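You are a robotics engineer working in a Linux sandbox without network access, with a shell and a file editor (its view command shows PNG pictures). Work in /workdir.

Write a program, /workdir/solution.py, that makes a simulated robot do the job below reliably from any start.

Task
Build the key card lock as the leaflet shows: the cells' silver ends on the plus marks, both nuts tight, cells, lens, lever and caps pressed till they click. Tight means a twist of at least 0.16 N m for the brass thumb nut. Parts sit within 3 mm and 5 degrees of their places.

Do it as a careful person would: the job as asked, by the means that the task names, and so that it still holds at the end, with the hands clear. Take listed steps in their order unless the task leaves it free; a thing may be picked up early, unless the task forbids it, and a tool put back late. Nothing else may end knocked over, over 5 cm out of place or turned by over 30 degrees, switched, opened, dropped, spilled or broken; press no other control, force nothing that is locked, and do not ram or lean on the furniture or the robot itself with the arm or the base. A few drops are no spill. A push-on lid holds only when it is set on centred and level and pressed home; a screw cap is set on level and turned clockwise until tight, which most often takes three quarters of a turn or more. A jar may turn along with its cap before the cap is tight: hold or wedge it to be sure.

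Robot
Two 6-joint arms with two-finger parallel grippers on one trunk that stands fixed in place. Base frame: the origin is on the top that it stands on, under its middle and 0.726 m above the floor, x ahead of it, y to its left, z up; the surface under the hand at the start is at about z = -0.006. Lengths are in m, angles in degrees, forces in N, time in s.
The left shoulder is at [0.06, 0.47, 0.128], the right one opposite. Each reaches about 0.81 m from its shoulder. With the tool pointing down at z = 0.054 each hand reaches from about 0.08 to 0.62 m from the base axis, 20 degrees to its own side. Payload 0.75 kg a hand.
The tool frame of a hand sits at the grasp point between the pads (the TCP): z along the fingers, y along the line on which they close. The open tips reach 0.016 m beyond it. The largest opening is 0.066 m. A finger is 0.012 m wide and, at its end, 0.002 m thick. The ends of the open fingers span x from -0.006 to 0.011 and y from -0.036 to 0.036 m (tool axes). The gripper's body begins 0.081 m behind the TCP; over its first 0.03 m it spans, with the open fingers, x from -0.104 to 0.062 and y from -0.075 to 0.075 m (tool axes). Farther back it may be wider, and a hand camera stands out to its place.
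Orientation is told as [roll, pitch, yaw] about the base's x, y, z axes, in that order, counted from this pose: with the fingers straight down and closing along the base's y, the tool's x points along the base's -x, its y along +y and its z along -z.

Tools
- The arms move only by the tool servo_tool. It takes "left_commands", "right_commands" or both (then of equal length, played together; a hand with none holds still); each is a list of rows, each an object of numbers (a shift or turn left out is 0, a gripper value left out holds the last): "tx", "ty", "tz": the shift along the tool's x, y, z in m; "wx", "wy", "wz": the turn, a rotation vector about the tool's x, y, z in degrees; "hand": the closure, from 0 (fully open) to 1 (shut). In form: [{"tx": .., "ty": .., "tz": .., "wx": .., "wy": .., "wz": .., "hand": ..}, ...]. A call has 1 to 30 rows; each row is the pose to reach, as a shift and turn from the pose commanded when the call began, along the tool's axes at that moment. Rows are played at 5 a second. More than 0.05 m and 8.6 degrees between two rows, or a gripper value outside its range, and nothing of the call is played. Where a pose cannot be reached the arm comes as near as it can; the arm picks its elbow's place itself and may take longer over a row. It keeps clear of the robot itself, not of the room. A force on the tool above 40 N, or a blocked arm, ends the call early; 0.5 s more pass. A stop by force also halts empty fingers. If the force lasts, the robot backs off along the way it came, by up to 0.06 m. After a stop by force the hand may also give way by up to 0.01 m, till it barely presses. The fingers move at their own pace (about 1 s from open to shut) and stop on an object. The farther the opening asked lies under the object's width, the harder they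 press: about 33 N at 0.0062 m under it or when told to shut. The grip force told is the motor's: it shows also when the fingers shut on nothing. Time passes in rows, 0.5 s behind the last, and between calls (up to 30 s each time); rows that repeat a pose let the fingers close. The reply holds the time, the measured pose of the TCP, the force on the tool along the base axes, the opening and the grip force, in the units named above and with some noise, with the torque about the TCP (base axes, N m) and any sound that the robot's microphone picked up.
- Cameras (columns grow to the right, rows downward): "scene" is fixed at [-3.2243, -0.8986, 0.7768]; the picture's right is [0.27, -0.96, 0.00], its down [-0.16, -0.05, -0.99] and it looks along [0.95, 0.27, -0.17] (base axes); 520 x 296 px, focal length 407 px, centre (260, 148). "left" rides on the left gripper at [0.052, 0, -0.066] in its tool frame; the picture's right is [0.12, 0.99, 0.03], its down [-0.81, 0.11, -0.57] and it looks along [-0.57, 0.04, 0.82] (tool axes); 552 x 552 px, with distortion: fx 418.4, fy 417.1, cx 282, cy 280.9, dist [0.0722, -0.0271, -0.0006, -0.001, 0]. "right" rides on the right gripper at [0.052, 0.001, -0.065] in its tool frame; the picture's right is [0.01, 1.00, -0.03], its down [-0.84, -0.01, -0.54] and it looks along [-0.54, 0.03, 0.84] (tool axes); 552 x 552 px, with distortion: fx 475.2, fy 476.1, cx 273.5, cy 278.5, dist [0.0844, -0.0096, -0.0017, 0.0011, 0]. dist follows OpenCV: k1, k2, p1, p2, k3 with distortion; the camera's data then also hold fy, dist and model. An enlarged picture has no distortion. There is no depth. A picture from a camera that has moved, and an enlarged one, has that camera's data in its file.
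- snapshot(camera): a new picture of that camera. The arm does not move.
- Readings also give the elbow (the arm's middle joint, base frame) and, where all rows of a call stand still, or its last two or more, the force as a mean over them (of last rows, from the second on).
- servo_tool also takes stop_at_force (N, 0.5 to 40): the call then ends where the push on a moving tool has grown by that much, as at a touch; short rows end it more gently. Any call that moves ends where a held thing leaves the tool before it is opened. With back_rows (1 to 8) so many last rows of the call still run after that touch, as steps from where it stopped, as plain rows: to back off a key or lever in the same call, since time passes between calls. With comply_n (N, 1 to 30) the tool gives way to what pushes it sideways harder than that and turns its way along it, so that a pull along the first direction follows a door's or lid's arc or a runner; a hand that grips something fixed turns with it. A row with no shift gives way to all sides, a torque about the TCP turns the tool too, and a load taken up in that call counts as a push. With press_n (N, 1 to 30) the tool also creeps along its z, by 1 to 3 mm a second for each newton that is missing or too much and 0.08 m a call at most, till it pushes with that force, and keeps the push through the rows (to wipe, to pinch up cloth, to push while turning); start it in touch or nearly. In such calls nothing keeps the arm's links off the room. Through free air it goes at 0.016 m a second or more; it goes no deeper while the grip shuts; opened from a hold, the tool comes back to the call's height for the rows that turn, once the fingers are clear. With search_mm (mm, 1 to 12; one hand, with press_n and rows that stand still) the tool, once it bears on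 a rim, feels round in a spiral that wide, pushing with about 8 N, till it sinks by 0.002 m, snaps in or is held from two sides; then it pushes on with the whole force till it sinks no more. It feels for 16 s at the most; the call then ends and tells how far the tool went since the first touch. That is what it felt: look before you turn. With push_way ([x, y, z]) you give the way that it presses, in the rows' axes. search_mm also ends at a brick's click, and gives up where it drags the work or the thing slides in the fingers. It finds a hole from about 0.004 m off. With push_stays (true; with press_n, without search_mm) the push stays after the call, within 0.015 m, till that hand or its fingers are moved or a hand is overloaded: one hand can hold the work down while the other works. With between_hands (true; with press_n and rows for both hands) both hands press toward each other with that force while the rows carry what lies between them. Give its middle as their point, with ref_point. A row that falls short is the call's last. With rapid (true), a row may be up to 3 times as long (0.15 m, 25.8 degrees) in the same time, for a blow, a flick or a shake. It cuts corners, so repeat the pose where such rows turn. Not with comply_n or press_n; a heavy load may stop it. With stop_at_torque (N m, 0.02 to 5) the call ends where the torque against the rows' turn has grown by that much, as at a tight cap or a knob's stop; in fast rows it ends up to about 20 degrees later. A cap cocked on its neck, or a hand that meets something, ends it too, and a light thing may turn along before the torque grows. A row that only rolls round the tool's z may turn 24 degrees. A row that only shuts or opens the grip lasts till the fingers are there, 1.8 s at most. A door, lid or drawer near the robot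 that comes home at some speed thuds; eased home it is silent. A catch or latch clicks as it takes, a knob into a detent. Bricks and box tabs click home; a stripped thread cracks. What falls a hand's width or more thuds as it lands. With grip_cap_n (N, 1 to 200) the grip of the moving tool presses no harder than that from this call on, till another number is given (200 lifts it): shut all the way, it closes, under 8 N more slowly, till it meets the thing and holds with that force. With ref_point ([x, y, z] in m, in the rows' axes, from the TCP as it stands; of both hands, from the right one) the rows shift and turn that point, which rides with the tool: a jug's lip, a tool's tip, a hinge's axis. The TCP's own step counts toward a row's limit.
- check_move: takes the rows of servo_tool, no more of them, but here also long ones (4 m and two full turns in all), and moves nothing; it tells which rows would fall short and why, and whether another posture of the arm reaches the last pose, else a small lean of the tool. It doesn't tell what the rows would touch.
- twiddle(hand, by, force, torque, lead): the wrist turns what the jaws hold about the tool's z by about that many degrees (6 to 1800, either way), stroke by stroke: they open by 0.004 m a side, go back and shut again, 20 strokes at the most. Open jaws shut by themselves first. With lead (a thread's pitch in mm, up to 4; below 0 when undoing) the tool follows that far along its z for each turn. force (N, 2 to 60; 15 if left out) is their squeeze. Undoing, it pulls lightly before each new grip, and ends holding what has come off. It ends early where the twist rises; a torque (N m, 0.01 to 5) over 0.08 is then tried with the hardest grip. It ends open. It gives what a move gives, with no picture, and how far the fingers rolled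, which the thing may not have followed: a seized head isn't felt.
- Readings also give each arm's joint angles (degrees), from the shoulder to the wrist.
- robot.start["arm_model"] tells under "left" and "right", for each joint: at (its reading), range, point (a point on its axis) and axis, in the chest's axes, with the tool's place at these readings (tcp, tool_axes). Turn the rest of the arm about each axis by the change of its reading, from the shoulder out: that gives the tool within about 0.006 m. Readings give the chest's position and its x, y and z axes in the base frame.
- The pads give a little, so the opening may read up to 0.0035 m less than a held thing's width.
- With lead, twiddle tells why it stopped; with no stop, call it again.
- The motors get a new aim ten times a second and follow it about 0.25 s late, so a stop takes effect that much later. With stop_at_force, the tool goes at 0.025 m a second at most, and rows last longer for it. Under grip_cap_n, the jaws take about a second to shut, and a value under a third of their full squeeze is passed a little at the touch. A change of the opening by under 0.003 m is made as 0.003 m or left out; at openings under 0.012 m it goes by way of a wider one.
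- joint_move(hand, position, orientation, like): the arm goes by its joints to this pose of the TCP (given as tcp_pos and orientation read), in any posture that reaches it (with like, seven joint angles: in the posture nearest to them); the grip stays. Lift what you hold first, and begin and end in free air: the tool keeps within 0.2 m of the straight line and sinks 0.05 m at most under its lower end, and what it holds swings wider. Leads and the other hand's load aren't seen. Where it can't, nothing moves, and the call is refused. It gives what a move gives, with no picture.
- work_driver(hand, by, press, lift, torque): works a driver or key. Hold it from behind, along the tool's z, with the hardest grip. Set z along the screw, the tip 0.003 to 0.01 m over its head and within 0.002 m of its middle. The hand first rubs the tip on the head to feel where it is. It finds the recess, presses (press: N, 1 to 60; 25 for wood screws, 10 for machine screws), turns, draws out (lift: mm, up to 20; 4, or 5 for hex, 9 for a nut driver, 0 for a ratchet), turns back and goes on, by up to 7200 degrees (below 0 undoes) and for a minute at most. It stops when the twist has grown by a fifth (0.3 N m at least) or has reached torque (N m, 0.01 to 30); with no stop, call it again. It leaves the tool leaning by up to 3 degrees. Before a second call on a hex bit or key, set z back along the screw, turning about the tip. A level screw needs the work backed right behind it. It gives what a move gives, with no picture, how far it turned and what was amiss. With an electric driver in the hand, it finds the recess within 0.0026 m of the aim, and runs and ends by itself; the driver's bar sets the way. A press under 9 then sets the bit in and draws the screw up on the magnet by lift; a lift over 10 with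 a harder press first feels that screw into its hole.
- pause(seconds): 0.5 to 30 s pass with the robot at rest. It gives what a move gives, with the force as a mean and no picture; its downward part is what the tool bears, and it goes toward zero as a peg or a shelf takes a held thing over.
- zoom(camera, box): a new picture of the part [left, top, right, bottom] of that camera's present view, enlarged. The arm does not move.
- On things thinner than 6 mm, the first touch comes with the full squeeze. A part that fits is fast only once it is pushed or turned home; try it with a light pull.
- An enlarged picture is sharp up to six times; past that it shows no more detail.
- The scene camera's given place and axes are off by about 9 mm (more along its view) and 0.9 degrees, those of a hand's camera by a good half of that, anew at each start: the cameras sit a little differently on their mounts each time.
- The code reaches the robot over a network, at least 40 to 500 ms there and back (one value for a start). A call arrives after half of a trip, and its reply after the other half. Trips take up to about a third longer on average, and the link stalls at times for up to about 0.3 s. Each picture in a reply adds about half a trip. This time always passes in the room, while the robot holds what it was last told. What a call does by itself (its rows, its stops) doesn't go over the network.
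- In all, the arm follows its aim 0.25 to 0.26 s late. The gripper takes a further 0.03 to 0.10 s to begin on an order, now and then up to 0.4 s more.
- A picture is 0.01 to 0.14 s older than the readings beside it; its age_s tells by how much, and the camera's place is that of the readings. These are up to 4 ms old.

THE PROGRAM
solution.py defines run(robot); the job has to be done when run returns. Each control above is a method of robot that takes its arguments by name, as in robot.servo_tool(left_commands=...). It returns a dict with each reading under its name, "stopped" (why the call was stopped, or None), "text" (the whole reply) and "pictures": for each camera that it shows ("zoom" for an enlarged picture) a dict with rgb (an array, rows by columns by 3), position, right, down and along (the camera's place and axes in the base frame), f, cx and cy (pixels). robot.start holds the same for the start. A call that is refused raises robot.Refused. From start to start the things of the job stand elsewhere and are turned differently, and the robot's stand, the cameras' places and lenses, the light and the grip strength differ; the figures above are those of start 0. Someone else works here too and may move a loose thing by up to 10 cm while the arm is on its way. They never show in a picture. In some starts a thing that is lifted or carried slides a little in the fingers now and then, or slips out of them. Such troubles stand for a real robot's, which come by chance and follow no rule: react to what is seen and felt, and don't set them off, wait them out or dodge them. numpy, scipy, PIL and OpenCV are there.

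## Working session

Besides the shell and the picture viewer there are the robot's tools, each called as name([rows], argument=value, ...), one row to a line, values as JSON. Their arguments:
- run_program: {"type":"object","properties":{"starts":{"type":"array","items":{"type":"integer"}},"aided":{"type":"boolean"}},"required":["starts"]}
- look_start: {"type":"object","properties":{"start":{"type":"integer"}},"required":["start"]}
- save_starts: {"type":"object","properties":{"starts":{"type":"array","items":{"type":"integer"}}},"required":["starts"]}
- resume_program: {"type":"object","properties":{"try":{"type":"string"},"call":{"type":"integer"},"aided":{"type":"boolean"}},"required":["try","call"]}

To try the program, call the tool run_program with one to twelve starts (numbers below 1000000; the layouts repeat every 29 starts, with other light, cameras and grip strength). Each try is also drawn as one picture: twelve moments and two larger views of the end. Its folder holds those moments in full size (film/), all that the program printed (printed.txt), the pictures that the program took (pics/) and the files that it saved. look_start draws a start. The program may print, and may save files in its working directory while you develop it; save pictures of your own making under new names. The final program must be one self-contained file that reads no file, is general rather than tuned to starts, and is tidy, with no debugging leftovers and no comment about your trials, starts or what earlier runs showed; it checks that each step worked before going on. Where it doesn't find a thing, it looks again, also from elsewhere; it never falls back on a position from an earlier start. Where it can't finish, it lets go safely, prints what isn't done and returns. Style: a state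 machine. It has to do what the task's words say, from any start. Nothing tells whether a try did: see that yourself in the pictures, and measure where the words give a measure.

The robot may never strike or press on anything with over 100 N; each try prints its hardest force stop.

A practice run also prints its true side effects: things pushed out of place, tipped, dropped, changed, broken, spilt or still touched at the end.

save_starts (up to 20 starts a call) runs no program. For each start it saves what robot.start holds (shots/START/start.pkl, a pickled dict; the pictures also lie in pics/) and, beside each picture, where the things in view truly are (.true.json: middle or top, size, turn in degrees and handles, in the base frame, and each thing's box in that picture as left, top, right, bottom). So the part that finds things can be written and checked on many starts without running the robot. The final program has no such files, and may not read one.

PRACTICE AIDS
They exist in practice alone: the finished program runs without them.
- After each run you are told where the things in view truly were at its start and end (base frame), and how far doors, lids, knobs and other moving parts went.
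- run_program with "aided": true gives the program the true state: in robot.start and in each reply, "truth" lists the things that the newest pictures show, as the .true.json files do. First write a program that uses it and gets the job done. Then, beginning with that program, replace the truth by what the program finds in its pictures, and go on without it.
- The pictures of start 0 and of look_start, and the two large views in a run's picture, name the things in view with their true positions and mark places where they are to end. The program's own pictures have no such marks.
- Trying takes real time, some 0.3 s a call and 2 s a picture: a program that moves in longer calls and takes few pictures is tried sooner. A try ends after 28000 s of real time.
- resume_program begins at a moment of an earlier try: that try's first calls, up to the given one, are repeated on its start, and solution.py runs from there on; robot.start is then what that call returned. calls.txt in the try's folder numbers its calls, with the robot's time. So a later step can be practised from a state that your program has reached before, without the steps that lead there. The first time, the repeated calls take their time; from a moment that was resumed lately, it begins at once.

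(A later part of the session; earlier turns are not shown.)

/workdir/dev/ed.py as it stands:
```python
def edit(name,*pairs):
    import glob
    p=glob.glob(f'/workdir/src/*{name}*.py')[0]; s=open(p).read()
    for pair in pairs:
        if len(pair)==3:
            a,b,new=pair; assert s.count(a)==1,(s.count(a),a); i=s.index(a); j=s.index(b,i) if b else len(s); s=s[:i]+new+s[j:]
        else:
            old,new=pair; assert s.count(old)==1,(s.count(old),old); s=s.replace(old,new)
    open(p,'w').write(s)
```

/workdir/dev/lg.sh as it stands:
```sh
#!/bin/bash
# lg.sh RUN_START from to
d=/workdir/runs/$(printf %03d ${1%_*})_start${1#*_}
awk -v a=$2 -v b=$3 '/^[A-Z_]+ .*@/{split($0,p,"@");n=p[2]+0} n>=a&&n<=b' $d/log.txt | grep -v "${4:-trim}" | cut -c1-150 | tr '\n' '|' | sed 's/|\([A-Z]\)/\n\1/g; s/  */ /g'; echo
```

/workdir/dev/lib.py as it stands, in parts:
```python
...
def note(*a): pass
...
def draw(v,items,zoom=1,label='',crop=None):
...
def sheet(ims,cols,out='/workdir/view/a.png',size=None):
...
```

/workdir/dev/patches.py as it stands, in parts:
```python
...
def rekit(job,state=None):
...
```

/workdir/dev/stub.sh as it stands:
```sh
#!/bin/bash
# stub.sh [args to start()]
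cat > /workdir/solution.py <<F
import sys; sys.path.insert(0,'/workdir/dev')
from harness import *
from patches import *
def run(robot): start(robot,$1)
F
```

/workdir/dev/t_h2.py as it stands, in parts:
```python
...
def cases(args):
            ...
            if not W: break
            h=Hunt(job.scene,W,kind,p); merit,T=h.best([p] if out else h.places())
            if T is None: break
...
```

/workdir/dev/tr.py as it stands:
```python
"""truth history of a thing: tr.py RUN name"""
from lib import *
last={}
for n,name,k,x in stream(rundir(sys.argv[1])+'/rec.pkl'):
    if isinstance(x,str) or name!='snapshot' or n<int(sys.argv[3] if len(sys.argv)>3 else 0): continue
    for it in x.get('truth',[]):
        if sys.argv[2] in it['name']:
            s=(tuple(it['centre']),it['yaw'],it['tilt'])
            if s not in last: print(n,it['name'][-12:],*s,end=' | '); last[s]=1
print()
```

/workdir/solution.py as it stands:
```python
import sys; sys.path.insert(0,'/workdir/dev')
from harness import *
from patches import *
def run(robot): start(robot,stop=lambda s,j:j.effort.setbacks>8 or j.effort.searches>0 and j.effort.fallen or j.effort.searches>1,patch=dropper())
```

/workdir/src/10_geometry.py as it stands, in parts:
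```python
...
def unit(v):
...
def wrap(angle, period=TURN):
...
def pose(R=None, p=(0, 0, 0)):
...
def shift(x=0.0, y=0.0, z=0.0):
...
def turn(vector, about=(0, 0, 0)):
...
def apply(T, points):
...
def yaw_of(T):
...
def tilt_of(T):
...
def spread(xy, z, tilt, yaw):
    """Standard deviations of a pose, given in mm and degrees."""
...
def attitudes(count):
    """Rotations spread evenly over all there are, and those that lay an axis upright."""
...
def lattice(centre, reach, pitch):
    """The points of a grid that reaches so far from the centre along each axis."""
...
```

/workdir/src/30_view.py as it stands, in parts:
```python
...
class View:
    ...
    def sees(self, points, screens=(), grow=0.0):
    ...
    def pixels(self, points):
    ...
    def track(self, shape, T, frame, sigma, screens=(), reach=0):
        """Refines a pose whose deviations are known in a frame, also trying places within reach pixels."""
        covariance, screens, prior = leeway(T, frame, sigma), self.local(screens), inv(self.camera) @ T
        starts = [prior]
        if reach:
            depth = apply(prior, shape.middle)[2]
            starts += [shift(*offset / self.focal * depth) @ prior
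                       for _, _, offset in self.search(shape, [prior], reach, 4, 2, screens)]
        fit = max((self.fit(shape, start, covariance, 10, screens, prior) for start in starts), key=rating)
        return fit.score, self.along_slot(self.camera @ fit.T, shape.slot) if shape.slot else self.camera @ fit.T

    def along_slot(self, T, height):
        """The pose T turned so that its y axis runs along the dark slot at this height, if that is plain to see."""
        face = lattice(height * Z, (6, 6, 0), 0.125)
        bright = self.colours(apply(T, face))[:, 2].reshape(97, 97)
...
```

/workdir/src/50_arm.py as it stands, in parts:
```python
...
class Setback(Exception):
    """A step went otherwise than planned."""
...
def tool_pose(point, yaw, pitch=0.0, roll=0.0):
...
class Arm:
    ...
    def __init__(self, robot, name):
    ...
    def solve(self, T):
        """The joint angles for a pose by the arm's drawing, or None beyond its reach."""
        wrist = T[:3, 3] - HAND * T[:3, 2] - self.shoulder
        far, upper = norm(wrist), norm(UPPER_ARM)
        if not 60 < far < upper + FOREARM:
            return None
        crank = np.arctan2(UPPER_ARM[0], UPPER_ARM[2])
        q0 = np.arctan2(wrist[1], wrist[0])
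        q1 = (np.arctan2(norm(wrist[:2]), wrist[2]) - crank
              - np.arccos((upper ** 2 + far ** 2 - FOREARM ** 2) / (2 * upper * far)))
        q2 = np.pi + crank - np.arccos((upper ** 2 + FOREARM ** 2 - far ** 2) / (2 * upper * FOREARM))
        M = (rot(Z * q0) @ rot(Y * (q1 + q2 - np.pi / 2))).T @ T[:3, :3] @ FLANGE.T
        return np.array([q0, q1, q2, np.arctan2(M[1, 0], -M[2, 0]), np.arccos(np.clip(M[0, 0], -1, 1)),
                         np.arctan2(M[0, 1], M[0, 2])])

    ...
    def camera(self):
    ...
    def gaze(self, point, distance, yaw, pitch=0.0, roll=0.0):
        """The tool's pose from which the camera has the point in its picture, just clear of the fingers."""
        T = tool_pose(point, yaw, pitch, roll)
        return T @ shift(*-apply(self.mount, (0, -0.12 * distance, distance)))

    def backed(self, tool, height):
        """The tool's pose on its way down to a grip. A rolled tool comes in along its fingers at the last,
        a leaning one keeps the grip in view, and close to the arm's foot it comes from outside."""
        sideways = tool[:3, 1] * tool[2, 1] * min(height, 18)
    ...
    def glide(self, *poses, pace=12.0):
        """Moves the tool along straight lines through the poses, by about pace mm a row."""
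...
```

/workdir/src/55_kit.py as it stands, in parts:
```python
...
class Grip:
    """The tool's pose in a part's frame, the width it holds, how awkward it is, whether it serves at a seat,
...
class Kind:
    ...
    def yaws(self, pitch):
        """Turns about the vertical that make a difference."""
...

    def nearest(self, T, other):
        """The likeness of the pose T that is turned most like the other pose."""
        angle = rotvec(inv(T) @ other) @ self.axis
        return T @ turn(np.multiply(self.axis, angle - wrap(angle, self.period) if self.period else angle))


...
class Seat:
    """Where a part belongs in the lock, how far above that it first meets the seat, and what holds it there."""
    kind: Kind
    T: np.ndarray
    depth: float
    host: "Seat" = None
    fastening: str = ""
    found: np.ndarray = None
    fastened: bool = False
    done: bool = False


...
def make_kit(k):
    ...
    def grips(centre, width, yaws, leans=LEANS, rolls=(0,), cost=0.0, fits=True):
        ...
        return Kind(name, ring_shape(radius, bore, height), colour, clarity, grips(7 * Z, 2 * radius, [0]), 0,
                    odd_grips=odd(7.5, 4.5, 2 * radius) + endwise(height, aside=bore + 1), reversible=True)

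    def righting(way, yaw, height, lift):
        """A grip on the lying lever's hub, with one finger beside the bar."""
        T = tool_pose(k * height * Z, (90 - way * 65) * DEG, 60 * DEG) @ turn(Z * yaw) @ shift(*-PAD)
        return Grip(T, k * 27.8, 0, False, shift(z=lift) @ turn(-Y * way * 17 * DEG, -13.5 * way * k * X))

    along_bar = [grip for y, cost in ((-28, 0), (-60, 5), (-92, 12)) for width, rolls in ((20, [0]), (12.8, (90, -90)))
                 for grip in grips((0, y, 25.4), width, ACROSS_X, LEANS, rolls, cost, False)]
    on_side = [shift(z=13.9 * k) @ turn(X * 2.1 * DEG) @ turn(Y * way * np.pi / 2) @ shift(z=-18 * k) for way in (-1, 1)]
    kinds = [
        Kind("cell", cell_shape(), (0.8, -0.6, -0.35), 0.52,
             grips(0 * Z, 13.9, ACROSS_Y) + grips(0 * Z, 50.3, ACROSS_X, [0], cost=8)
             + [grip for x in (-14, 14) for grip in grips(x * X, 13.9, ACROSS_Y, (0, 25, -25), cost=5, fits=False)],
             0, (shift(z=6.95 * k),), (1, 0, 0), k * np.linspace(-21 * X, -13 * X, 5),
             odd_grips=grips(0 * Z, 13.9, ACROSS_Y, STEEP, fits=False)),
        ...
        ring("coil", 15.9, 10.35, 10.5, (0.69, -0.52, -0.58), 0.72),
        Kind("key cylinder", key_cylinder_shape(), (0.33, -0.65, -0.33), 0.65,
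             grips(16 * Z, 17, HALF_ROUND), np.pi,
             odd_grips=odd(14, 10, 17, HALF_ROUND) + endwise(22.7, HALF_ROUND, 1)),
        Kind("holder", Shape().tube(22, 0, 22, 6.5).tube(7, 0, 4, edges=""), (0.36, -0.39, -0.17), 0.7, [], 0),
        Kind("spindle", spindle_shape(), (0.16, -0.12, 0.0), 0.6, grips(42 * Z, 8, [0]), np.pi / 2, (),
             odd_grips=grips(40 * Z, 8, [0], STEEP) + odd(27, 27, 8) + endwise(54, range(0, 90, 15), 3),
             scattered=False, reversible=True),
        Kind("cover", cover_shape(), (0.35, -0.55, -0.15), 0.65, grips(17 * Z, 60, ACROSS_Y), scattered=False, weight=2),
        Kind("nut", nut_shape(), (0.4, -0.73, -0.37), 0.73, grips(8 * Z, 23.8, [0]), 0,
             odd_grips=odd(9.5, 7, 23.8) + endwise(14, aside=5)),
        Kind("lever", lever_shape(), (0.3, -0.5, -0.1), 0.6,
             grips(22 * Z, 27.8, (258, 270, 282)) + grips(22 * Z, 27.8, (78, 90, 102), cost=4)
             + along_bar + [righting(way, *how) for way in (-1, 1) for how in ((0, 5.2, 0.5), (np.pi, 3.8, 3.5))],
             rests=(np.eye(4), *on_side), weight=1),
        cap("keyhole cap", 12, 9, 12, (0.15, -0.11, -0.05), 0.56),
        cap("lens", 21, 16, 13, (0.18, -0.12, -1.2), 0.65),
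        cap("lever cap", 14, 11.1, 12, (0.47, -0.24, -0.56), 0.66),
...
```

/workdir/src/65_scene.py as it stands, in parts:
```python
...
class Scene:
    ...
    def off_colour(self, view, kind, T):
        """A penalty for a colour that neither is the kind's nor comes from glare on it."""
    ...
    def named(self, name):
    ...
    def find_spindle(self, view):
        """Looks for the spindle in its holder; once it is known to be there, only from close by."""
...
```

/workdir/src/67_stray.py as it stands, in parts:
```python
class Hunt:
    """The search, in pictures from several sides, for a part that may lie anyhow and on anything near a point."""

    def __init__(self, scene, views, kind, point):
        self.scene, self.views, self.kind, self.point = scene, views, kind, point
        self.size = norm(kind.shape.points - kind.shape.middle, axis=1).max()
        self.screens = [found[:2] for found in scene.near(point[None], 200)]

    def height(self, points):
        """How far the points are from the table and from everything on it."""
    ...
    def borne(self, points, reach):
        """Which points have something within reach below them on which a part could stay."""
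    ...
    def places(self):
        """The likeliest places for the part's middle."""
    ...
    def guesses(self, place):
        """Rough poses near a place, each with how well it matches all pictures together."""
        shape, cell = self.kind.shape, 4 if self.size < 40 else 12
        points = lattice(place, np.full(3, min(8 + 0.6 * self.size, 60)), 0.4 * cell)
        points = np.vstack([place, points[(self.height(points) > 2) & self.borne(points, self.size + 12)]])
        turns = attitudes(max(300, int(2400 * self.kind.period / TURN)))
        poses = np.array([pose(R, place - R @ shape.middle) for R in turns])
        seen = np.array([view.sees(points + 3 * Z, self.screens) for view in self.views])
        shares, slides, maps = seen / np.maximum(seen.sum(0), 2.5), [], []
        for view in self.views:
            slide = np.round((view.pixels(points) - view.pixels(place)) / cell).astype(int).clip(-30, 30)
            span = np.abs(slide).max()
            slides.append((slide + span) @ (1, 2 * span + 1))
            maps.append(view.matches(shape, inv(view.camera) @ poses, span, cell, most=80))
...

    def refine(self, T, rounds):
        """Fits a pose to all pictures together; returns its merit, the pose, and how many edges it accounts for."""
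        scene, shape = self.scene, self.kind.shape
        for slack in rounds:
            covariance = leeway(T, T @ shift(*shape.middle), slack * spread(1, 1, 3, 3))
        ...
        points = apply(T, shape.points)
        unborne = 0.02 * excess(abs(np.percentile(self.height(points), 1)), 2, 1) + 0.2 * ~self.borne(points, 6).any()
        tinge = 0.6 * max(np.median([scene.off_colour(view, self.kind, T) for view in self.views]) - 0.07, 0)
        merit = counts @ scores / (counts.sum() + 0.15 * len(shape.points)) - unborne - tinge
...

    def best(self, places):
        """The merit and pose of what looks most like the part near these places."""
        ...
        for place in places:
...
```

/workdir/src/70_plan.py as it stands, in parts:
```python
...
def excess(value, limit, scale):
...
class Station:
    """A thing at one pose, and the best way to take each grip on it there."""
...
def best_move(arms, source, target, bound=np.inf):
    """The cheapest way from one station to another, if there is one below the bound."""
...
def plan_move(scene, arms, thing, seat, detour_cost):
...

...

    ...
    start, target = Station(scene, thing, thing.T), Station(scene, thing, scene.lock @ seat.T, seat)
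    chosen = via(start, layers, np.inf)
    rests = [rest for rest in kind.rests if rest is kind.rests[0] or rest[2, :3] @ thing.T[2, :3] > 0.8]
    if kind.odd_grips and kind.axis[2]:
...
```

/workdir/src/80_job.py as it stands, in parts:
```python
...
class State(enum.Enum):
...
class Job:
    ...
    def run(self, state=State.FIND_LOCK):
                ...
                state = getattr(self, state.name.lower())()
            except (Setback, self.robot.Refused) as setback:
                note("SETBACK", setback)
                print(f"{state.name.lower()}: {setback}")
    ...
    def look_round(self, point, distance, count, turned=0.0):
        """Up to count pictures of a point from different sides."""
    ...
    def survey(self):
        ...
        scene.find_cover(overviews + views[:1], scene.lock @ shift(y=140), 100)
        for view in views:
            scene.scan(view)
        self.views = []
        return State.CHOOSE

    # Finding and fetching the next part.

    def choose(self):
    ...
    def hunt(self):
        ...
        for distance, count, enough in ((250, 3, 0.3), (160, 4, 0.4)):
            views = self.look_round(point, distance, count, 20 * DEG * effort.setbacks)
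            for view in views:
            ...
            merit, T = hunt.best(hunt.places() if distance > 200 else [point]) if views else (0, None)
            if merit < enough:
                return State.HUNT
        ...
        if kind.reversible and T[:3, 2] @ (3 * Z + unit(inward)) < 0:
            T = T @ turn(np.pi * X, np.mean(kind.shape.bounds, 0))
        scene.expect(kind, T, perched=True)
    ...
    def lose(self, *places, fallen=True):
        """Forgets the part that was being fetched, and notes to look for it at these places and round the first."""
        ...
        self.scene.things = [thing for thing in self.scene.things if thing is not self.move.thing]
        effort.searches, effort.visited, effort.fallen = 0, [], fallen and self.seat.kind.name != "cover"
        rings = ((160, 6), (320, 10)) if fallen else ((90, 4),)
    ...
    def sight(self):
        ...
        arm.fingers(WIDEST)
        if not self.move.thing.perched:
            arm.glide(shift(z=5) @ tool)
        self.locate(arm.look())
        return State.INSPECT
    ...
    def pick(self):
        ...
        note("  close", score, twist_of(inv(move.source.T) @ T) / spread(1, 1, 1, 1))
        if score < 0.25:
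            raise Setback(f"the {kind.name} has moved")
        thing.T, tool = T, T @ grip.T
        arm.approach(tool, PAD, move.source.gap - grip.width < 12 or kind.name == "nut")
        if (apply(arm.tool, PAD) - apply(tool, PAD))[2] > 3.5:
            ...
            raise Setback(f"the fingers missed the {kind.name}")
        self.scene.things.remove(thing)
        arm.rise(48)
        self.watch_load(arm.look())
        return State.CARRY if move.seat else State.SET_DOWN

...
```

```bash
cd /workdir/dev; pkill -f t_h2.py; cat > t_tmp2.py <<'EOF'
from ed import edit
edit('30_view',('''        return fit.score, self.along_slot(self.camera @ fit.T, shape.slot) if shape.slot else self.camera @ fit.T

    def along_slot(self, T, height):
        """The pose T turned so that its y axis runs along the dark slot at this height, if that is plain to see."""
''','''        T = self.camera @ fit.T
        return fit.score, T @ turn(Z * (self.slot_angle(T, shape.slot) or 0)) if shape.slot else T

    def slot_angle(self, T, height):
        """The angle from the y axis of the pose T to a dark slot at this height, or None if none is plain to see."""
'''),('''            return T
        (narrow, long), axes = np.linalg.eigh(np.cov(dark[:, :2].T))
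        angle = wrap(np.arctan2(axes[1, 0], axes[0, 0]), np.pi)
        return T @ turn(Z * angle) if narrow < 0.5 and 3.5 < long < 8 else T
''','''            return None
        (narrow, long), axes = np.linalg.eigh(np.cov(dark[:, :2].T))
        return wrap(np.arctan2(axes[1, 0], axes[0, 0]), np.pi) if narrow < 0.5 and 3.5 < long < 8 else None
'''))
edit('67_stray',('''    def __init__(self, scene, views, kind, point):
        self.scene, self.views, self.kind, self.point = scene, views, kind, point
        self.size = norm(kind.shape.points - kind.shape.middle, axis=1).max()
''','''    def __init__(self, scene, views, seat, point):
        self.scene, self.views, self.seat, self.point = scene, views, seat, point
        self.kind, self.shape = seat.kind, seat.kind.shape
        self.size = norm(self.shape.points - self.shape.middle, axis=1).max()
'''),
('''        shape, cell = self.kind.shape, 4''','''        shape, cell = self.shape, 4'''),
('''        turns = attitudes(max(300, int(2400 * self.kind.period / TURN)))
''','''        if self.kind.name == "cover":
            angles = lattice((yaw_of(self.scene.lock) / DEG / 4, 0, 0), (7, 1, 12), 1) * (4, 7, 15)
            turns = Rotation.from_euler("ZYX", angles, degrees=True).as_matrix()
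        else:
            turns = attitudes(max(300, int(2400 * self.kind.period / TURN)))
'''),
('''    def refine(self, T, rounds):''','''    def homes(self):
        """The poses of a part that has dropped into its seat, or back into its holder."""
        scene, seat = self.scene, self.seat
        poses = [shift(z=z) @ scene.lock @ seat.T for z in np.arange(0, seat.depth + 2, 5)]
        if self.kind.name == "spindle":
            poses += [pose(rot(Z * yaw), holder.place + 4 * Z)
                      for holder in scene.named("holder") for yaw in self.kind.yaws(15 * DEG)]
        return [T for T in poses if norm((T[:3, 3] - self.point)[:2]) < 60]

    def refine(self, T, rounds):'''),
('''        scene, shape = self.scene, self.kind.shape
''','''        scene, shape = self.scene, self.shape
'''),
('''        unborne = 0.02 * excess(abs(np.percentile(self.height(points), 1)), 2, 1) + 0.2 * ~self.borne(points, 6).any()
''','''        play = max(1, self.size / 50)
        unborne = (0.02 * excess(abs(np.percentile(self.height(points), 1)), 2 * play, play)
                   + 0.2 * ~self.borne(points, 6 * play).any())
'''),
('''    def best(self, places):''',None,'''    def align(self, T):
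        """Shifts each camera by the little that its place may be off, so that all pictures agree on this pose."""
        middle = apply(T, self.shape.middle)
        for view in self.views:
            screens = self.scene.screens(view, middle, self.size)
            score, own = view.track(self.shape, T, shift(*middle), spread(1, 1, 1, 1), screens, 14)
            if score > 0.4:
                view.camera = shift(*middle - apply(own, self.shape.middle)) @ view.camera

    def slotted(self, T):
        """How much the pictures speak for, or against, the part's slot being where this pose has it."""
        face = apply(T, [self.shape.slot * Z])
        return sum(max(unit(view.camera[:3, 3] - face[0]) @ T[:3, 2] - 0.25, 0) * view.sees(face, self.screens)[0]
                   * (-1 if view.slot_angle(T, self.shape.slot) is None else 4) for view in self.views)

    def best(self, places):
        """The merit and pose of what looks most like the part near these places."""
        middle, starts = self.shape.middle, self.homes()
        for place in places:
            starts += [T for _, T in sorted(self.guesses(place), key=first)[-16:]]
        if not starts:
            return 0.0, None
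        found = sorted((self.refine(T, (3, 1)) for T in starts), key=first)[-6:]
        self.align(found[-1][1])
        merit, T, _ = best = max((self.refine(T, (2, 1, 0.3)) for _, T, _ in found), key=first)
        if merit < 0.2:
            return merit, T
        turns = [turn(flip * X, middle) @ turn(yaw * Z) for flip in (0, np.pi) for yaw in self.kind.yaws(18 * DEG)]
        turns += [turn(np.pi * X, middle + z * Z) for z in (-3, 3)] + [turn(np.pi / 2 * a, middle) for a in (X, Y, -X, -Y)]
        found = [best] + [self.refine(T @ other, (3, 1, 1, 0.3)) for other in turns]
        _, T, _ = max((other for other in found if other[0] > 0.7 * merit), key=operator.itemgetter(2))
        if self.shape.slot:
            T = max(T, self.kind.overturned(T), key=self.slotted)
        note("   hunted", merit, tilt_of(T) / DEG, T[:3, 3])
        return max(map(first, found)), T
'''))
edit('55_kit',('''    def nearest(self, T, other):''','''    def overturned(self, T):
        return T @ turn(np.pi * X, np.mean(self.shape.bounds, 0))

    def nearest(self, T, other):'''),
('''    found: np.ndarray = None
''','''    origin: np.ndarray = None
    found: np.ndarray = None
'''),
('''    along_bar = [''','''    def toppling(way, yaw):
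        """A grip on the upper wall of a cover that lies on its side."""
        T = tool_pose(k * np.array([0, 22 * way, 14.75]), 0, 0, -way * np.pi / 2) @ turn(Z * yaw) @ shift(*-PAD)
        return Grip(T, k * 29.5, 0, False, turn(X * way * 36 * DEG, -30 * way * k * Y))

    along_bar = ['''),
('''grips(17 * Z, 60, ACROSS_Y), scattered=False, weight=2),''','''grips(17 * Z, 60, ACROSS_Y),
             odd_grips=[toppling(way, yaw) for way in (-1, 1) for yaw in (0, np.pi)], scattered=False, weight=2),'''))
edit('70_plan',('''    chosen = via(start, layers, np.inf)
''','''    if kind.name == "cover" and thing.perched and (tilt_of(thing.T) > 4 * DEG or thing.place[2] > scene.table + 12):
        ways = [Station(scene, thing, seat.origin @ shift(y=y)) for y in (0, 12, -12)]
        return min((best_move(arms, start, way) for way in ways), key=price)
    chosen = via(start, layers, np.inf)
'''))
edit('80_job',('''            for view in views:
                scene.find_spindle(view)
            if not kind.scattered and scene.named(kind.name):
                effort.fallen = False
                return State.CHOOSE
            hunt = Hunt(scene, views, kind, point)
''','''            hunt = Hunt(scene, views, self.seat, point)
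'''),
('''            views = self.look_round(point, distance, count, 20 * DEG * effort.setbacks)''',
'''            views = self.look_round(point, distance + 100 * (kind.name == "cover"), count, 20 * DEG * effort.setbacks)'''),
('''T @ turn(np.pi * X, np.mean(kind.shape.bounds, 0))''','kind.overturned(T)'),
('''            if merit < enough:''','''            if merit < enough - 0.03 * effort.searches:'''),
('''fallen and self.seat.kind.name != "cover"''','fallen or effort.setbacks > 4'),
('''        if not self.move.thing.perched:
            arm.glide(shift(z=5) @ tool)
''','''        arm.glide(shift(z=5) @ tool)
'''),
('''        if score < 0.25:
            raise Setback(f"the {kind.name} has moved")
''','''        if score < 0.25:
            self.lose(thing.place, fallen=thing.perched)
            raise Setback(f"the {kind.name} has moved")
'''),
('''        self.scene.things.remove(thing)
''','''        self.scene.things.remove(thing)
        if not thing.perched:
            self.seat.origin = T
'''),
('except (Setback, self.robot.Refused) as setback:','except (Setback, self.robot.Refused, ValueError) as setback:'),
('note("SETBACK", setback)','note("SETBACK", setback, __import__("traceback").format_exc() if isinstance(setback, ValueError) else "")'))
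EOF
python t_tmp2.py; sed -i 's/Hunt(job.scene,W,kind,p)/Hunt(job.scene,W,job.seat,p)/' t_h2.py; cat build.py; (python t_h2.py 43_139:465,498,555 43_140 43_137:648,220 > h_a.txt 2>&1 &) ; timeout 500 python t_h2.py 43_138:105,764,951,1077,1110,1127,1135,1141 ; cat h_a.txt;  ./lg.sh 43_138 100 160 "trim\|route\|off\|  #\|place\|push\|glided\|landed\|located" | cut -c1-150; grep HUNT ../runs/043_start138/log.txt | sed 's/ t=.*//; s/HUNT//' | xargs
```

```text
import glob,re,subprocess
s=''.join(open(f).read() for f in sorted(glob.glob('/workdir/src/*.py')))
s=''.join(l for l in s.splitlines(True) if not l.strip().startswith('note(') and '#DEV' not in l)
s=s.replace("def run(self, state=State.FIND_LOCK):\n","def run(self):\n        state = State.FIND_LOCK\n").rstrip()+'\n'
compile(s,'solution.py','exec'); open('/workdir/solution.py','w').write(s)
print(len(s.splitlines()),'lines;',sum(len(l)>120 for l in s.splitlines()),'long')
43_138 105 cell | 0.27 tilt 108 off 314 | true (200, 79) 21s
43_138 764 coil | 0.71 tilt 0 off 9 | 0.28 tilt 0 off 8 | true (9, 0) 14s
43_138 951 spindle | 0.53 tilt 0 off 10 | true (8, 0) 16s
43_138 1077 nut | 0.57 tilt 177 off 9 | 0.49 tilt 179 off 10 | true (32, 180) 12s
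43_138 1110 nut | 0.52 tilt 90 off 8 | 0.54 tilt 91 off 8 | true (18, 90) 14s
43_138 1127 nut | 0.11 tilt 90 off 235 | true (142, 90) 4s
43_138 1135 nut | 0.12 tilt 38 off 224 | true (153, 90) 7s
43_138 1141 nut | 0.25 tilt 89 off 274 | true (171, 90) 9s
43_139 465 key cylinder | 0.53 tilt 179 off 2 | 0.70 tilt 179 off 2 | true (34, 180) 23s
43_139 498 key cylinder | 0.60 tilt 179 off 4 | 0.70 tilt 179 off 4 | true (3, 180) 20s
43_139 555 spindle | 0.66 tilt 1 off 3 | 0.67 tilt 0 off 3 | true (2, 0) 29s
43_140 168 cell | 0.59 tilt 90 off 3 | 0.64 tilt 179 off 2 | true (3, 3) 20s
CARRY cell @100 t=196
SETBACK (rigged drop)
SETBACK rigged: left the tool
RECOVER cell @102 t=203
CHOOSE cell @105 t=208| plan cell none
HUNT cell @105 t=208| hunted 0.25 2.91 [274.65 -29.52 37.59]
HUNT cell @112 t=222| hunted 0.40 89.61 [525.84 139.68 1.15]| hunted 0.59 148.24 [526.98 138.84 0.36]
CHOOSE cell @129 t=288| plan cell left cost 24 (0,0) gaps 60,60 from [527. 139.] to [150. -40.] lean 2
INSPECT cell @129 t=288| seen cell 0.70 [0.42 -0.11 -1.49 -0. 0. 0.1 ]
PICK cell @131 t=305| close 0.69 [-0.53 0.4 0.14 -0. -0.01 -0.21]| gripped 45.80 46.28 [0.57 0.53 -1.88 0.13 0.03 0.02] [1. -1.1 10.9]| held 0.77 45.8
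SET_DOWN cell @138 t=316| held 0.83 45.80 [1.98 -0.28 -0.02 0.06 0.03 0.11]| down [1.66 -0.24 1.71 0.2 0.42 0.14] [-0.4 4.3 2.3]
CHOOSE cell @146 t=338| plan cell none
HUNT cell @146 t=338| hunted 0.60 89.80 [151.02 -33.01 0.81]| hunted 0.62 72.45 [150.65 -32.92 1.52]|
cell @105 cell @112 cell @146 cell @204 cell @300 hub @382 hub @417 hub @454 motor @515 motor @549 motor @594 board @651 coil @764 coil @783 coil @791 coil @797 coil @804 coil @811 key cylinder @863 key cylinder @895 spindle @951 nut @1077 nut @1110 nut @1127 nut @1135 nut @1141 nut @1151 nut @1158 nut @1165 nut @1173 nut @1180 nut @1186 nut @1202 nut @1215 nut @1230 nut @1238 nut @1253 nut @1260
```

```bash
cd /workdir/dev; cat > t_tmp.py <<'EOF'
from t_h2 import *
ims=[]
for a,n,job,kind,point,V,tr in cases(sys.argv[1:]):
    h=Hunt(job.scene,V[:3],job.seat,point); m,T=h.best(h.places()); p=apply(T,kind.shape.middle)
    if V[3:]: h=Hunt(job.scene,V[3:],job.seat,p); m,T=h.best([p])
    P=apply(T,kind.shape.points); print(m,T[:3,3],tilt_of(T)/DEG,job.scene.table,np.percentile(h.height(P),1),[round(job.scene.off_colour(v,kind,T),2) for v in h.views])
    for v in h.views: ims.append(draw(v,[(kind.shape,inv(v.camera)@T)],2,crop=(*v.pixels(p),100)))
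sheet(ims,4)
EOF
python t_tmp.py 43_138:764; cat h_a.txt | tail -n +5
```

```text
0.2807714987994553 [ 155.94 -221.89   -6.32] 0.4514182010658891 -4.691404755436526 -1.3745131362359273 [np.float64(0.03), np.float64(0.03), np.float64(0.31), np.float64(0.31)]
```

View /workdir/view/a.png

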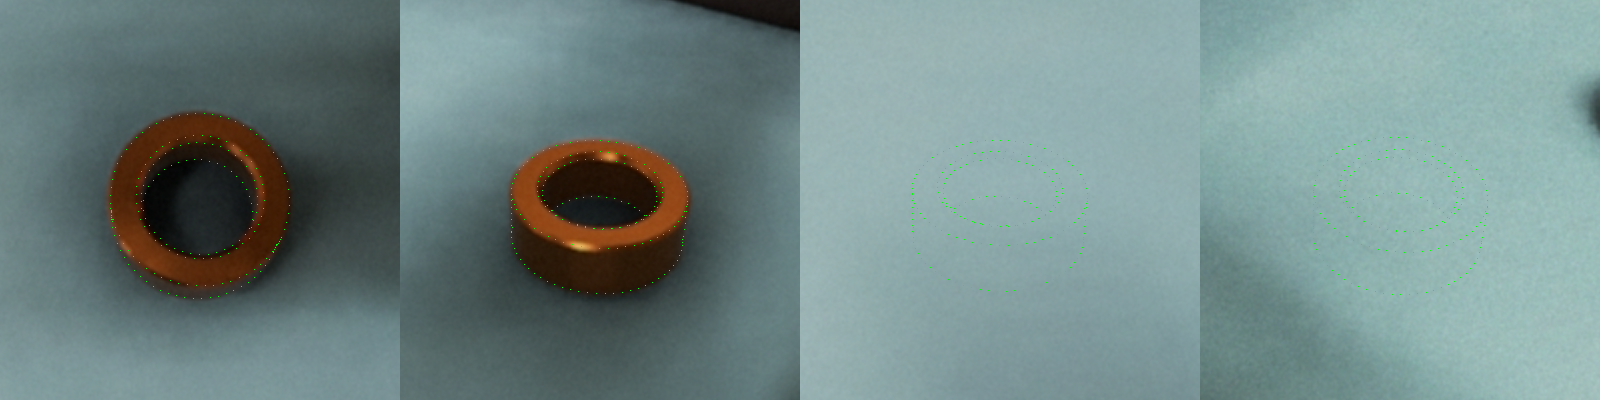

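```bash
cd /workdir/dev; cat >> patches.py <<'EOF'

def coverfix(job,state):
    rekit(job); job.effort.fallen=True; job.seat.origin=job.move.source.T; return State.CHOOSE
EOF
./stub.sh "stop=lambda s,j:j.effort.setbacks>8 or j.effort.searches>0 or len(j.effort.leads)<9 and j.effort.fallen or j.seat.kind.name=='nut',resume='/workdir/runs/043_start139/st/622.pkl',patch=coverfix"; cat h_a.txt | tail -n +5
```

```text
(no output)
```

resume_program(try="043_start139", call=622, aided=true)

```text
start 139: the program crashed; ended at 1309 s after 0 calls; force stops 0; side effects: none; picture: runs/044_start139/film.png
truly, at the start (base frame, m): circuit board middle [0.585, 0.365, 0.005], turned 81.0 degrees; reader coil middle [0.192, 0.436, 0.004], turned 12.0 degrees; lock motor middle [0.514, -0.3, 0.007], turned -111.0 degrees; lever hub middle [0.125, -0.069, 0.007], turned 93.0 degrees; spring ring middle [0.207, -0.441, 0.004], turned -11.0 degrees; key cylinder middle [0.412, -0.36, 0.009], turned 98.0 degrees; lock cover middle [0.394, 0.027, 0.015], turned -91.0 degrees; orange lock cell middle [0.579, 0.306, 0.005], turned -2.0 degrees; orange lock cell middle [0.461, 0.444, 0.005], turned -47.0 degrees; orange lock cell middle [0.433, 0.338, 0.005], turned 159.0 degrees; orange lock cell middle [0.37, 0.23, 0.005], turned 21.0 degrees; brass thumb nut middle [0.389, -0.207, 0.005], turned -26.0 degrees; brass thumb nut middle [0.276, 0.561, 0.005], turned -73.0 degrees; reader lens middle [0.236, -0.268, 0.004], turned 101.0 degrees; keyhole cap middle [0.264, 0.332, 0.004], turned -48.0 degrees; door lever middle [0.392, -0.287, 0.009], turned -176.0 degrees
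truly, at the end (base frame, m): circuit board middle [0.299, 0.038, 0.04], turned -95.0 degrees; lock motor middle [0.295, -0.001, 0.038], turned -95.0 degrees; spring ring middle [0.294, -0.04, 0.041], turned -74.0 degrees; lock cover middle [0.319, 0.038, 0.058], turned -94.0 degrees; orange lock cell middle [0.292, 0.149, 0.039], turned -94.0 degrees; orange lock cell middle [0.288, 0.095, 0.038], turned -95.0 degrees; orange lock cell middle [0.322, 0.147, 0.038], turned -95.0 degrees; brass thumb nut middle [0.276, 0.561, 0.005], turned -73.0 degrees; reader lens middle [0.236, -0.268, 0.004], turned 101.0 degrees; keyhole cap middle [0.264, 0.332, 0.004], turned -48.0 degrees; door lever middle [0.392, -0.287, 0.009], turned -176.0 degrees; lever cap middle [0.175, -0.271, 0.004], turned -44.0 degrees; wooden spindle holder middle [0.269, -0.182, 0.009], turned -126.0 degrees; card lock leaflet middle [0.586, -0.039, 0.135], turned -91.0 degrees; carton of blank cards middle [0.487, -0.479, 0.03], turned -46.0 degrees
Traceback (most recent call last):
  File "solution.py", line 4, in run
    def run(robot): start(robot,stop=lambda s,j:j.effort.setbacks>8 or j.effort.searches>0 or len(j.effort.leads)<9 and j.effort.fallen or j.seat.kind.name=='nut',resume='/workdir/runs/043_start139/st/622.pkl',patch=coverfix)
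                    ~~~~~^^^^^^^^^^^^^^^^^^^^^^^^^^^^^^^^^^^^^^^^^^^^^^^^^^^^^^^^^^^^^^^^^^^^^^^^^^^^^^^^^^^^^^^^^^^^^^^^^^^^^^^^^^^^^^^^^^^^^^^^^^^^^^^^^^^^^^^^^^^^^^^^^^^^^^^^^^^^^^^^^^^^^^^^^^^^^^^^^^^^^^^^^^^^^^^^^^^^^^^^
  File "/workdir/dev/harness.py", line 42, in start
    if patch: state=patch(job,state) or state
                    ~~~~~^^^^^^^^^^^
  File "/workdir/dev/patches.py", line 33, in coverfix
    rekit(job); job.effort.fallen=True; job.seat.origin=job.move.source.T; return State.CHOOSE
                                                        ^^^^^^^^^^^^^^^^^
AttributeError: 'NoneType' object has no attribute 'T'
```

```bash
cd /workdir/dev; ./lg.sh 44_139 0 300 "trim\|route\|off\|  #\|glided\|landed" | cut -c1-250; python tr.py 44_139 "lock cover"; cat h_a.txt | tail -n +5
```

```text
43_140 283 motor | 0.50 tilt 2 off 7 | 0.59 tilt 0 off 7 | true (18, 0) 50s
43_140 317 motor | 0.47 tilt 1 off 4 | -0.73 tilt 87 off 34 | true (4, 0) 50s
43_137 220 cell | 0.54 tilt 52 off 7 | 0.59 tilt 56 off 8 | true (13, 40) 32s
43_137 648 spindle | 0.59 tilt 90 off 9 | true (37, 90) 20s
```

```bash
cd /workdir/dev; sed -i "s/job.seat.origin=job.move.source.T/job.seat.origin=jobat('43_139',617).move.source.T/" patches.py; python tr.py 43_140 "lock motor" 270; ./lg.sh 43_140 283 340 "trim\|route\|off\|  #\|glided\|landed\|place" | cut -c1-250;
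```

```text
273 lock motor (0.416, 0.237, 0.006) 107.0 0 | 286 lock motor (0.42, 0.221, 0.006) 150.0 0 | 309 lock motor (0.418, 0.222, 0.053) 151.0 0 | 312 lock motor (0.134, 0.001, 0.044) 1.0 1 | 320 lock motor (0.134, 0.002, 0.006) 1.0 0 | 326 lock motor (0.063, -0.062, 0.006) -4.0 0 | 
CHOOSE motor @283 t=545| plan motor none
HUNT motor @283 t=545| hunted 0.43 4.84 [413.77 220.19 0.15]| hunted 0.57 0.97 [413.34 220.45 -0.62]
CHOOSE motor @300 t=600| plan motor left cost 16 (0,0) gaps 33,33 from [413. 220.] to [130. 0.] lean 1
INSPECT motor @300 t=600| seen motor 0.70 [0.26 0.72 1.41 -0.03 -0.14 0.15]
PICK motor @302 t=618| close 0.59 [-0.06 0.49 -0.05 -0.19 -0.28 0.34]| gripped 17.90 18.58 [0.04 -0.49 -0.31 0.05 -0.01 0.19] [-0.3 0.6 2.6]| held 0.55 17.90 [-1.31 0.02 1.62 -0.2 2.16 -0.36]
SET_DOWN motor @309 t=628| held 0.44 17.90 [-1.98 -0.01 2.5 -0.1 3.65 -0.14]| down [0.51 -0.16 -1.44 0.09 -0.11 -0.17] [0. 0.3 5.7]
CHOOSE motor @317 t=647| plan motor none
HUNT motor @317 t=647| hunted 0.44 1.42 [130.3 2.01 -0.96]
Traceback (most recent call last):| File "/workdir/dev/harness.py", line 43, in start| try: job.run(state)| ~~~~~~~^^^^^^^| File "/workdir/src/80_job.py", line 48, in run| state = getattr(self, state.name.lower())()| File "/workdir/src/80_job.py", li
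ValueError: max() iterable argument is empty|
```

resume_program(try="043_start139", call=622, aided=true)

```text
start 139: the program ran to its end; ended at 1572 s after 85 calls; force stops 0; side effects: none; picture: runs/045_start139/film.png
truly, at the start (base frame, m): circuit board middle [0.585, 0.365, 0.005], turned 81.0 degrees; reader coil middle [0.192, 0.436, 0.004], turned 12.0 degrees; lock motor middle [0.514, -0.3, 0.007], turned -111.0 degrees; lever hub middle [0.125, -0.069, 0.007], turned 93.0 degrees; spring ring middle [0.207, -0.441, 0.004], turned -11.0 degrees; key cylinder middle [0.412, -0.36, 0.009], turned 98.0 degrees; lock cover middle [0.394, 0.027, 0.015], turned -91.0 degrees; orange lock cell middle [0.579, 0.306, 0.005], turned -2.0 degrees; orange lock cell middle [0.461, 0.444, 0.005], turned -47.0 degrees; orange lock cell middle [0.433, 0.338, 0.005], turned 159.0 degrees; orange lock cell middle [0.37, 0.23, 0.005], turned 21.0 degrees; brass thumb nut middle [0.389, -0.207, 0.005], turned -26.0 degrees; brass thumb nut middle [0.276, 0.561, 0.005], turned -73.0 degrees; reader lens middle [0.236, -0.268, 0.004], turned 101.0 degrees; keyhole cap middle [0.264, 0.332, 0.004], turned -48.0 degrees; door lever middle [0.392, -0.287, 0.009], turned -176.0 degrees
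truly, at the end (base frame, m): square spindle middle [0.292, -0.04, 0.054], turned 85.0 degrees; key cylinder middle [0.29, -0.077, 0.04], turned -87.0 degrees; lock cover middle [0.298, 0.038, 0.043], turned -94.0 degrees; brass thumb nut middle [0.276, 0.561, 0.005], turned -73.0 degrees; reader lens middle [0.236, -0.268, 0.004], turned 101.0 degrees; keyhole cap middle [0.264, 0.332, 0.004], turned -48.0 degrees; door lever middle [0.392, -0.287, 0.009], turned -176.0 degrees; lever cap middle [0.175, -0.271, 0.004], turned -44.0 degrees; wooden spindle holder middle [0.269, -0.182, 0.009], turned -126.0 degrees; card lock leaflet middle [0.586, -0.039, 0.135], turned -91.0 degrees; carton of spare cells middle [0.552, 0.592, 0.03], turned -95.0 degrees
sim 1572 real 406 cpu 246
```

```bash
cd /workdir/dev; ./lg.sh 45_139 0 300 "trim\|route\|off\|  #\|glided\|landed" | cut -c1-250; python tr.py 45_139 "lock cover"
```

```text
CHOOSE cover @0 t=0| plan cover none
HUNT cover @0 t=0| place [333.57 29.34 38.89] 0.56| place [325.57 5.34 34.89] 0.49| place [281.57 17.34 50.89] 0.47| hunted 0.51 42.73 [306.48 38.1 48.09]| hunted 0.65 44.13 [306.07 38.36 49.01]
CHOOSE cover @15 t=1362| plan cover left cost 16 (15,1) gaps 66,66 from [306. 38.] to [390. 27.] lean 45
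INSPECT cover @15 t=1362| seen cover 0.70 [1.22 -0.17 -0.32 -0.13 -0.37 -0.35]
PICK cover @17 t=1396| close 0.67 [0.1 0.13 0.23 -0.14 0. 0.08]| gripped 55.40 55.61 [0.28 0.03 -0.96 -0.04 -0.01 0.09] [3.4 -4.7 0.3]| held 0.60 55.40 [0.6 -0.25 -0.83 -0.43 0.14 -0.15]
SET_DOWN cover @24 t=1405| held 0.69 55.40 [0.52 -0.25 -1.07 -1.21 0.24 -0.26]| down [-0.77 0.24 0.53 -0.2 -0.11 -0.01] [-1.7 2.9 11.5]
CHOOSE cover @32 t=1418| plan cover none
HUNT cover @32 t=1418| place [402.36 26.98 14.89] 1.22| place [382.36 10.98 14.89] 0.79| place [406.36 54.98 14.89] 0.78| place [382.36 42.98 14.89] 0.71| place [394.36 -93.02 14.89] 0.70| place [398.36 -49.02 14.89] 0.66| hunted 0.71 0.64 [390.87 29
CHOOSE cover @47 t=1476| plan cover left cost 0 (0,0) gaps 66,63 from [391. 27.] to seat lean 0
SIGHT cover @47 t=1476| located 0.53 0.61 [-0.32 -0.98 0.61] [0.09 0.19 -0.09]
INSPECT cover @52 t=1518| seen cover 0.70 [-0.6 -0.9 1.77 -0.19 -0.38 0.09]
PICK cover @54 t=1520| close 0.74 [0.44 0.13 -0.48 -0.1 0.07 -0.06]| gripped 55.40 55.61 [0.44 -0.12 -0.94 -0.02 0.39 0.02] [0.6 -1.9 0.2]| held 0.73 55.40 [0.28 -0.02 -0.84 0. 0.26 0.04]
CARRY cover @62 t=1531| held 0.66 55.40 [0.03 -0.01 -0.47 0.26 0.18 0.05]
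LINE_UP cover @65 t=1537| held 0.68 55.40 [0. -0.03 -0.53 0.37 0.21 0.07]
PUSH cover @70 t=1546| push 2.00 [-0.51 0.5 25.46] [0.39 0.53 -0.02] [-0.4 1.5 -1.6] 55.40| push 2.00 [-0.51 1.34 16.67] [0.57 0.49 -0.09] [0.6 -0.9 -0.9] 55.40| push 2.00 [-0.62 0.25 7.7 ] [0.12 0.28 -0.02] [1.5 -3.2 0.4] 55.40| push 2.00 [-0.43 0.1
CHECK cover @76 t=1555| located 0.80 0.78 [0.66 -0.63 -0.7 ] [-0.38 0.02 -0.07]| measured 0.75 [-2.21 -1.02 0.94 0.58 0.78 0.16]| located 0.67 0.68 [-0.24 -1.36 0.42] [-0.12 -0.15 0.03]| measured 0.86 [-1.48 -1.06 -0.95 0.2 0.82 0.74]| located 0.76 0
CHOOSE cover @85 t=1572| plan nut left cost 1 (0,1) gaps 36,29 from [267. 561.] to seat lean 0
INSPECT nut @85 t=1572|
3 lock cover (0.319, 0.038, 0.058) -94.0 45 | 24 lock cover (0.319, 0.039, 0.099) -94.0 45 | 27 lock cover (0.393, 0.028, 0.049) -91.0 2 | 34 lock cover (0.393, 0.028, 0.015) -91.0 0 | 62 lock cover (0.392, 0.029, 0.056) -91.0 1 | 65 lock cover (0.299, 0.04, 0.108) -94.0 0 | 67 lock cover (0.298, 0.04, 0.075) -94.0 0 | 78 lock cover (0.298, 0.038, 0.043) -94.0 0 | 
```

```bash
cd /workdir; ls; ls dev; wc -l src/*; cat dev/stub.sh; cat dev/patches.py; cat dev/build.py; ls runs | tail -8
```

```text
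dev
pics
runs
shots
solution.py
src
start0
view
__pycache__
an13.py
an_fine.py
an_fine2.py
an_glide.py
an_k.py
an_trim.py
audit.py
b_cover.py
b_lever.py
body1.py
body2.py
body3.py
build.py
calls.py
clicks.py
col2.py
collect13.py
colours.py
crops.py
digest.py
drops.py
e.py
e1.py
e2.py
e3.py
e4.py
ed.py
errmodel.py
errmodel2.py
exp_body.py
exp_drop.py
explib.py
first_views.py
fit_cover.py
fit_fing.py
fit_leaf.py
fit_lock.py
fit_lock2.py
fit_parts.py
h_a.txt
h_b.txt
harness.py
jm.py
kin.py
lg.sh
lib.py
mosaic.py
old_lock.py
overview.py
partdata.py
patches.py
q.py
sheet.py
show.py
showpart.py
stats.py
stub.sh
t_all.sh
t_clear.py
t_first.py
t_h2.py
t_held.py
t_hunt.py
t_leaf.py
t_leaf2.py
t_lev.py
t_miss.py
t_odd.py
t_plan.py
t_probe.py
t_probe2.py
t_ref.py
t_route.py
t_scan.py
t_smoke.py
t_table.py
t_tmp.py
t_tmp2.py
t_wall.py
things.py
tile.py
tr.py
v1.py
    12 src/00_head.py
   102 src/10_geometry.py
   143 src/20_shape.py
   246 src/30_view.py
    60 src/40_lock.py
    92 src/45_parts.py
   405 src/50_arm.py
   176 src/55_kit.py
    72 src/60_calibration.py
   326 src/65_scene.py
   132 src/67_stray.py
   232 src/70_plan.py
   718 src/80_job.py
  2716 total
#!/bin/bash
# stub.sh [args to start()]
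cat > /workdir/solution.py <<F
import sys; sys.path.insert(0,'/workdir/dev')
from harness import *
from patches import *
def run(robot): start(robot,$1)
F
from lib import *
def rekit(job,state=None):
    sc=job.scene; kit=make_kit(sc.scale)
    for n,k in kit.items(): sc.kit[n].__dict__=k.__dict__
    for a,b in zip(sc.seats,make_seats(sc.kit,sc.scale,[yaw_of(s.T) for s in sc.seats[:4]])): a.T,a.depth=b.T,b.depth

def goto(name):
    def f(job,state): rekit(job); return State[name]
    return f

def dropper(p=0.6,only=None,then=None):
    """Development only: lets go of parts on their way, to exercise the recovery."""
    import lib
    def patch(job,state):
        if job.scene: rekit(job)
        play=Arm.play; fate={}
        def rigged(arm,aims,gap=None):
            names=[f.name for f in __import__('traceback').extract_stack()]; seat=job.seat
            if job.held is not None and gap is None and seat is not None:
                i=job.scene.seats.index(seat); rng=np.random.default_rng([i,int(abs(job.scene.lock[0,3])*100)])
                go,where,part=rng.random()<p and (not only or seat.kind.name in only),rng.random(),rng.random()
                here=('rise' in names and 'pick' in names) if where<.3 else ('ease' in names and 'heave' not in names)
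                if go and here and not getattr(seat,'dropped',0):
                    seat.dropped=1; aims=list(aims); k=max(2,int(len(aims)*part)+1); play(arm,aims[:k]); before=arm.before
                    arm.fingers(arm.gap+7); arm.before=before; lib.note('SETBACK (rigged drop)')
                    raise Setback('rigged: left the tool')
            return play(arm,aims,gap)
        Arm.play=rigged
        return State[then] if then else None
    return patch

def coverfix(job,state):
    rekit(job); job.effort.fallen=True; job.seat.origin=jobat('43_139',617).move.source.T; return State.CHOOSE
import glob,re,subprocess
s=''.join(open(f).read() for f in sorted(glob.glob('/workdir/src/*.py')))
s=''.join(l for l in s.splitlines(True) if not l.strip().startswith('note(') and '#DEV' not in l)
s=s.replace("def run(self, state=State.FIND_LOCK):\n","def run(self):\n        state = State.FIND_LOCK\n").rstrip()+'\n'
compile(s,'solution.py','exec'); open('/workdir/solution.py','w').write(s)
print(len(s.splitlines()),'lines;',sum(len(l)>120 for l in s.splitlines()),'long')
041_start131
042_start136
043_start137
043_start138
043_start139
043_start140
044_start139
045_start139
```

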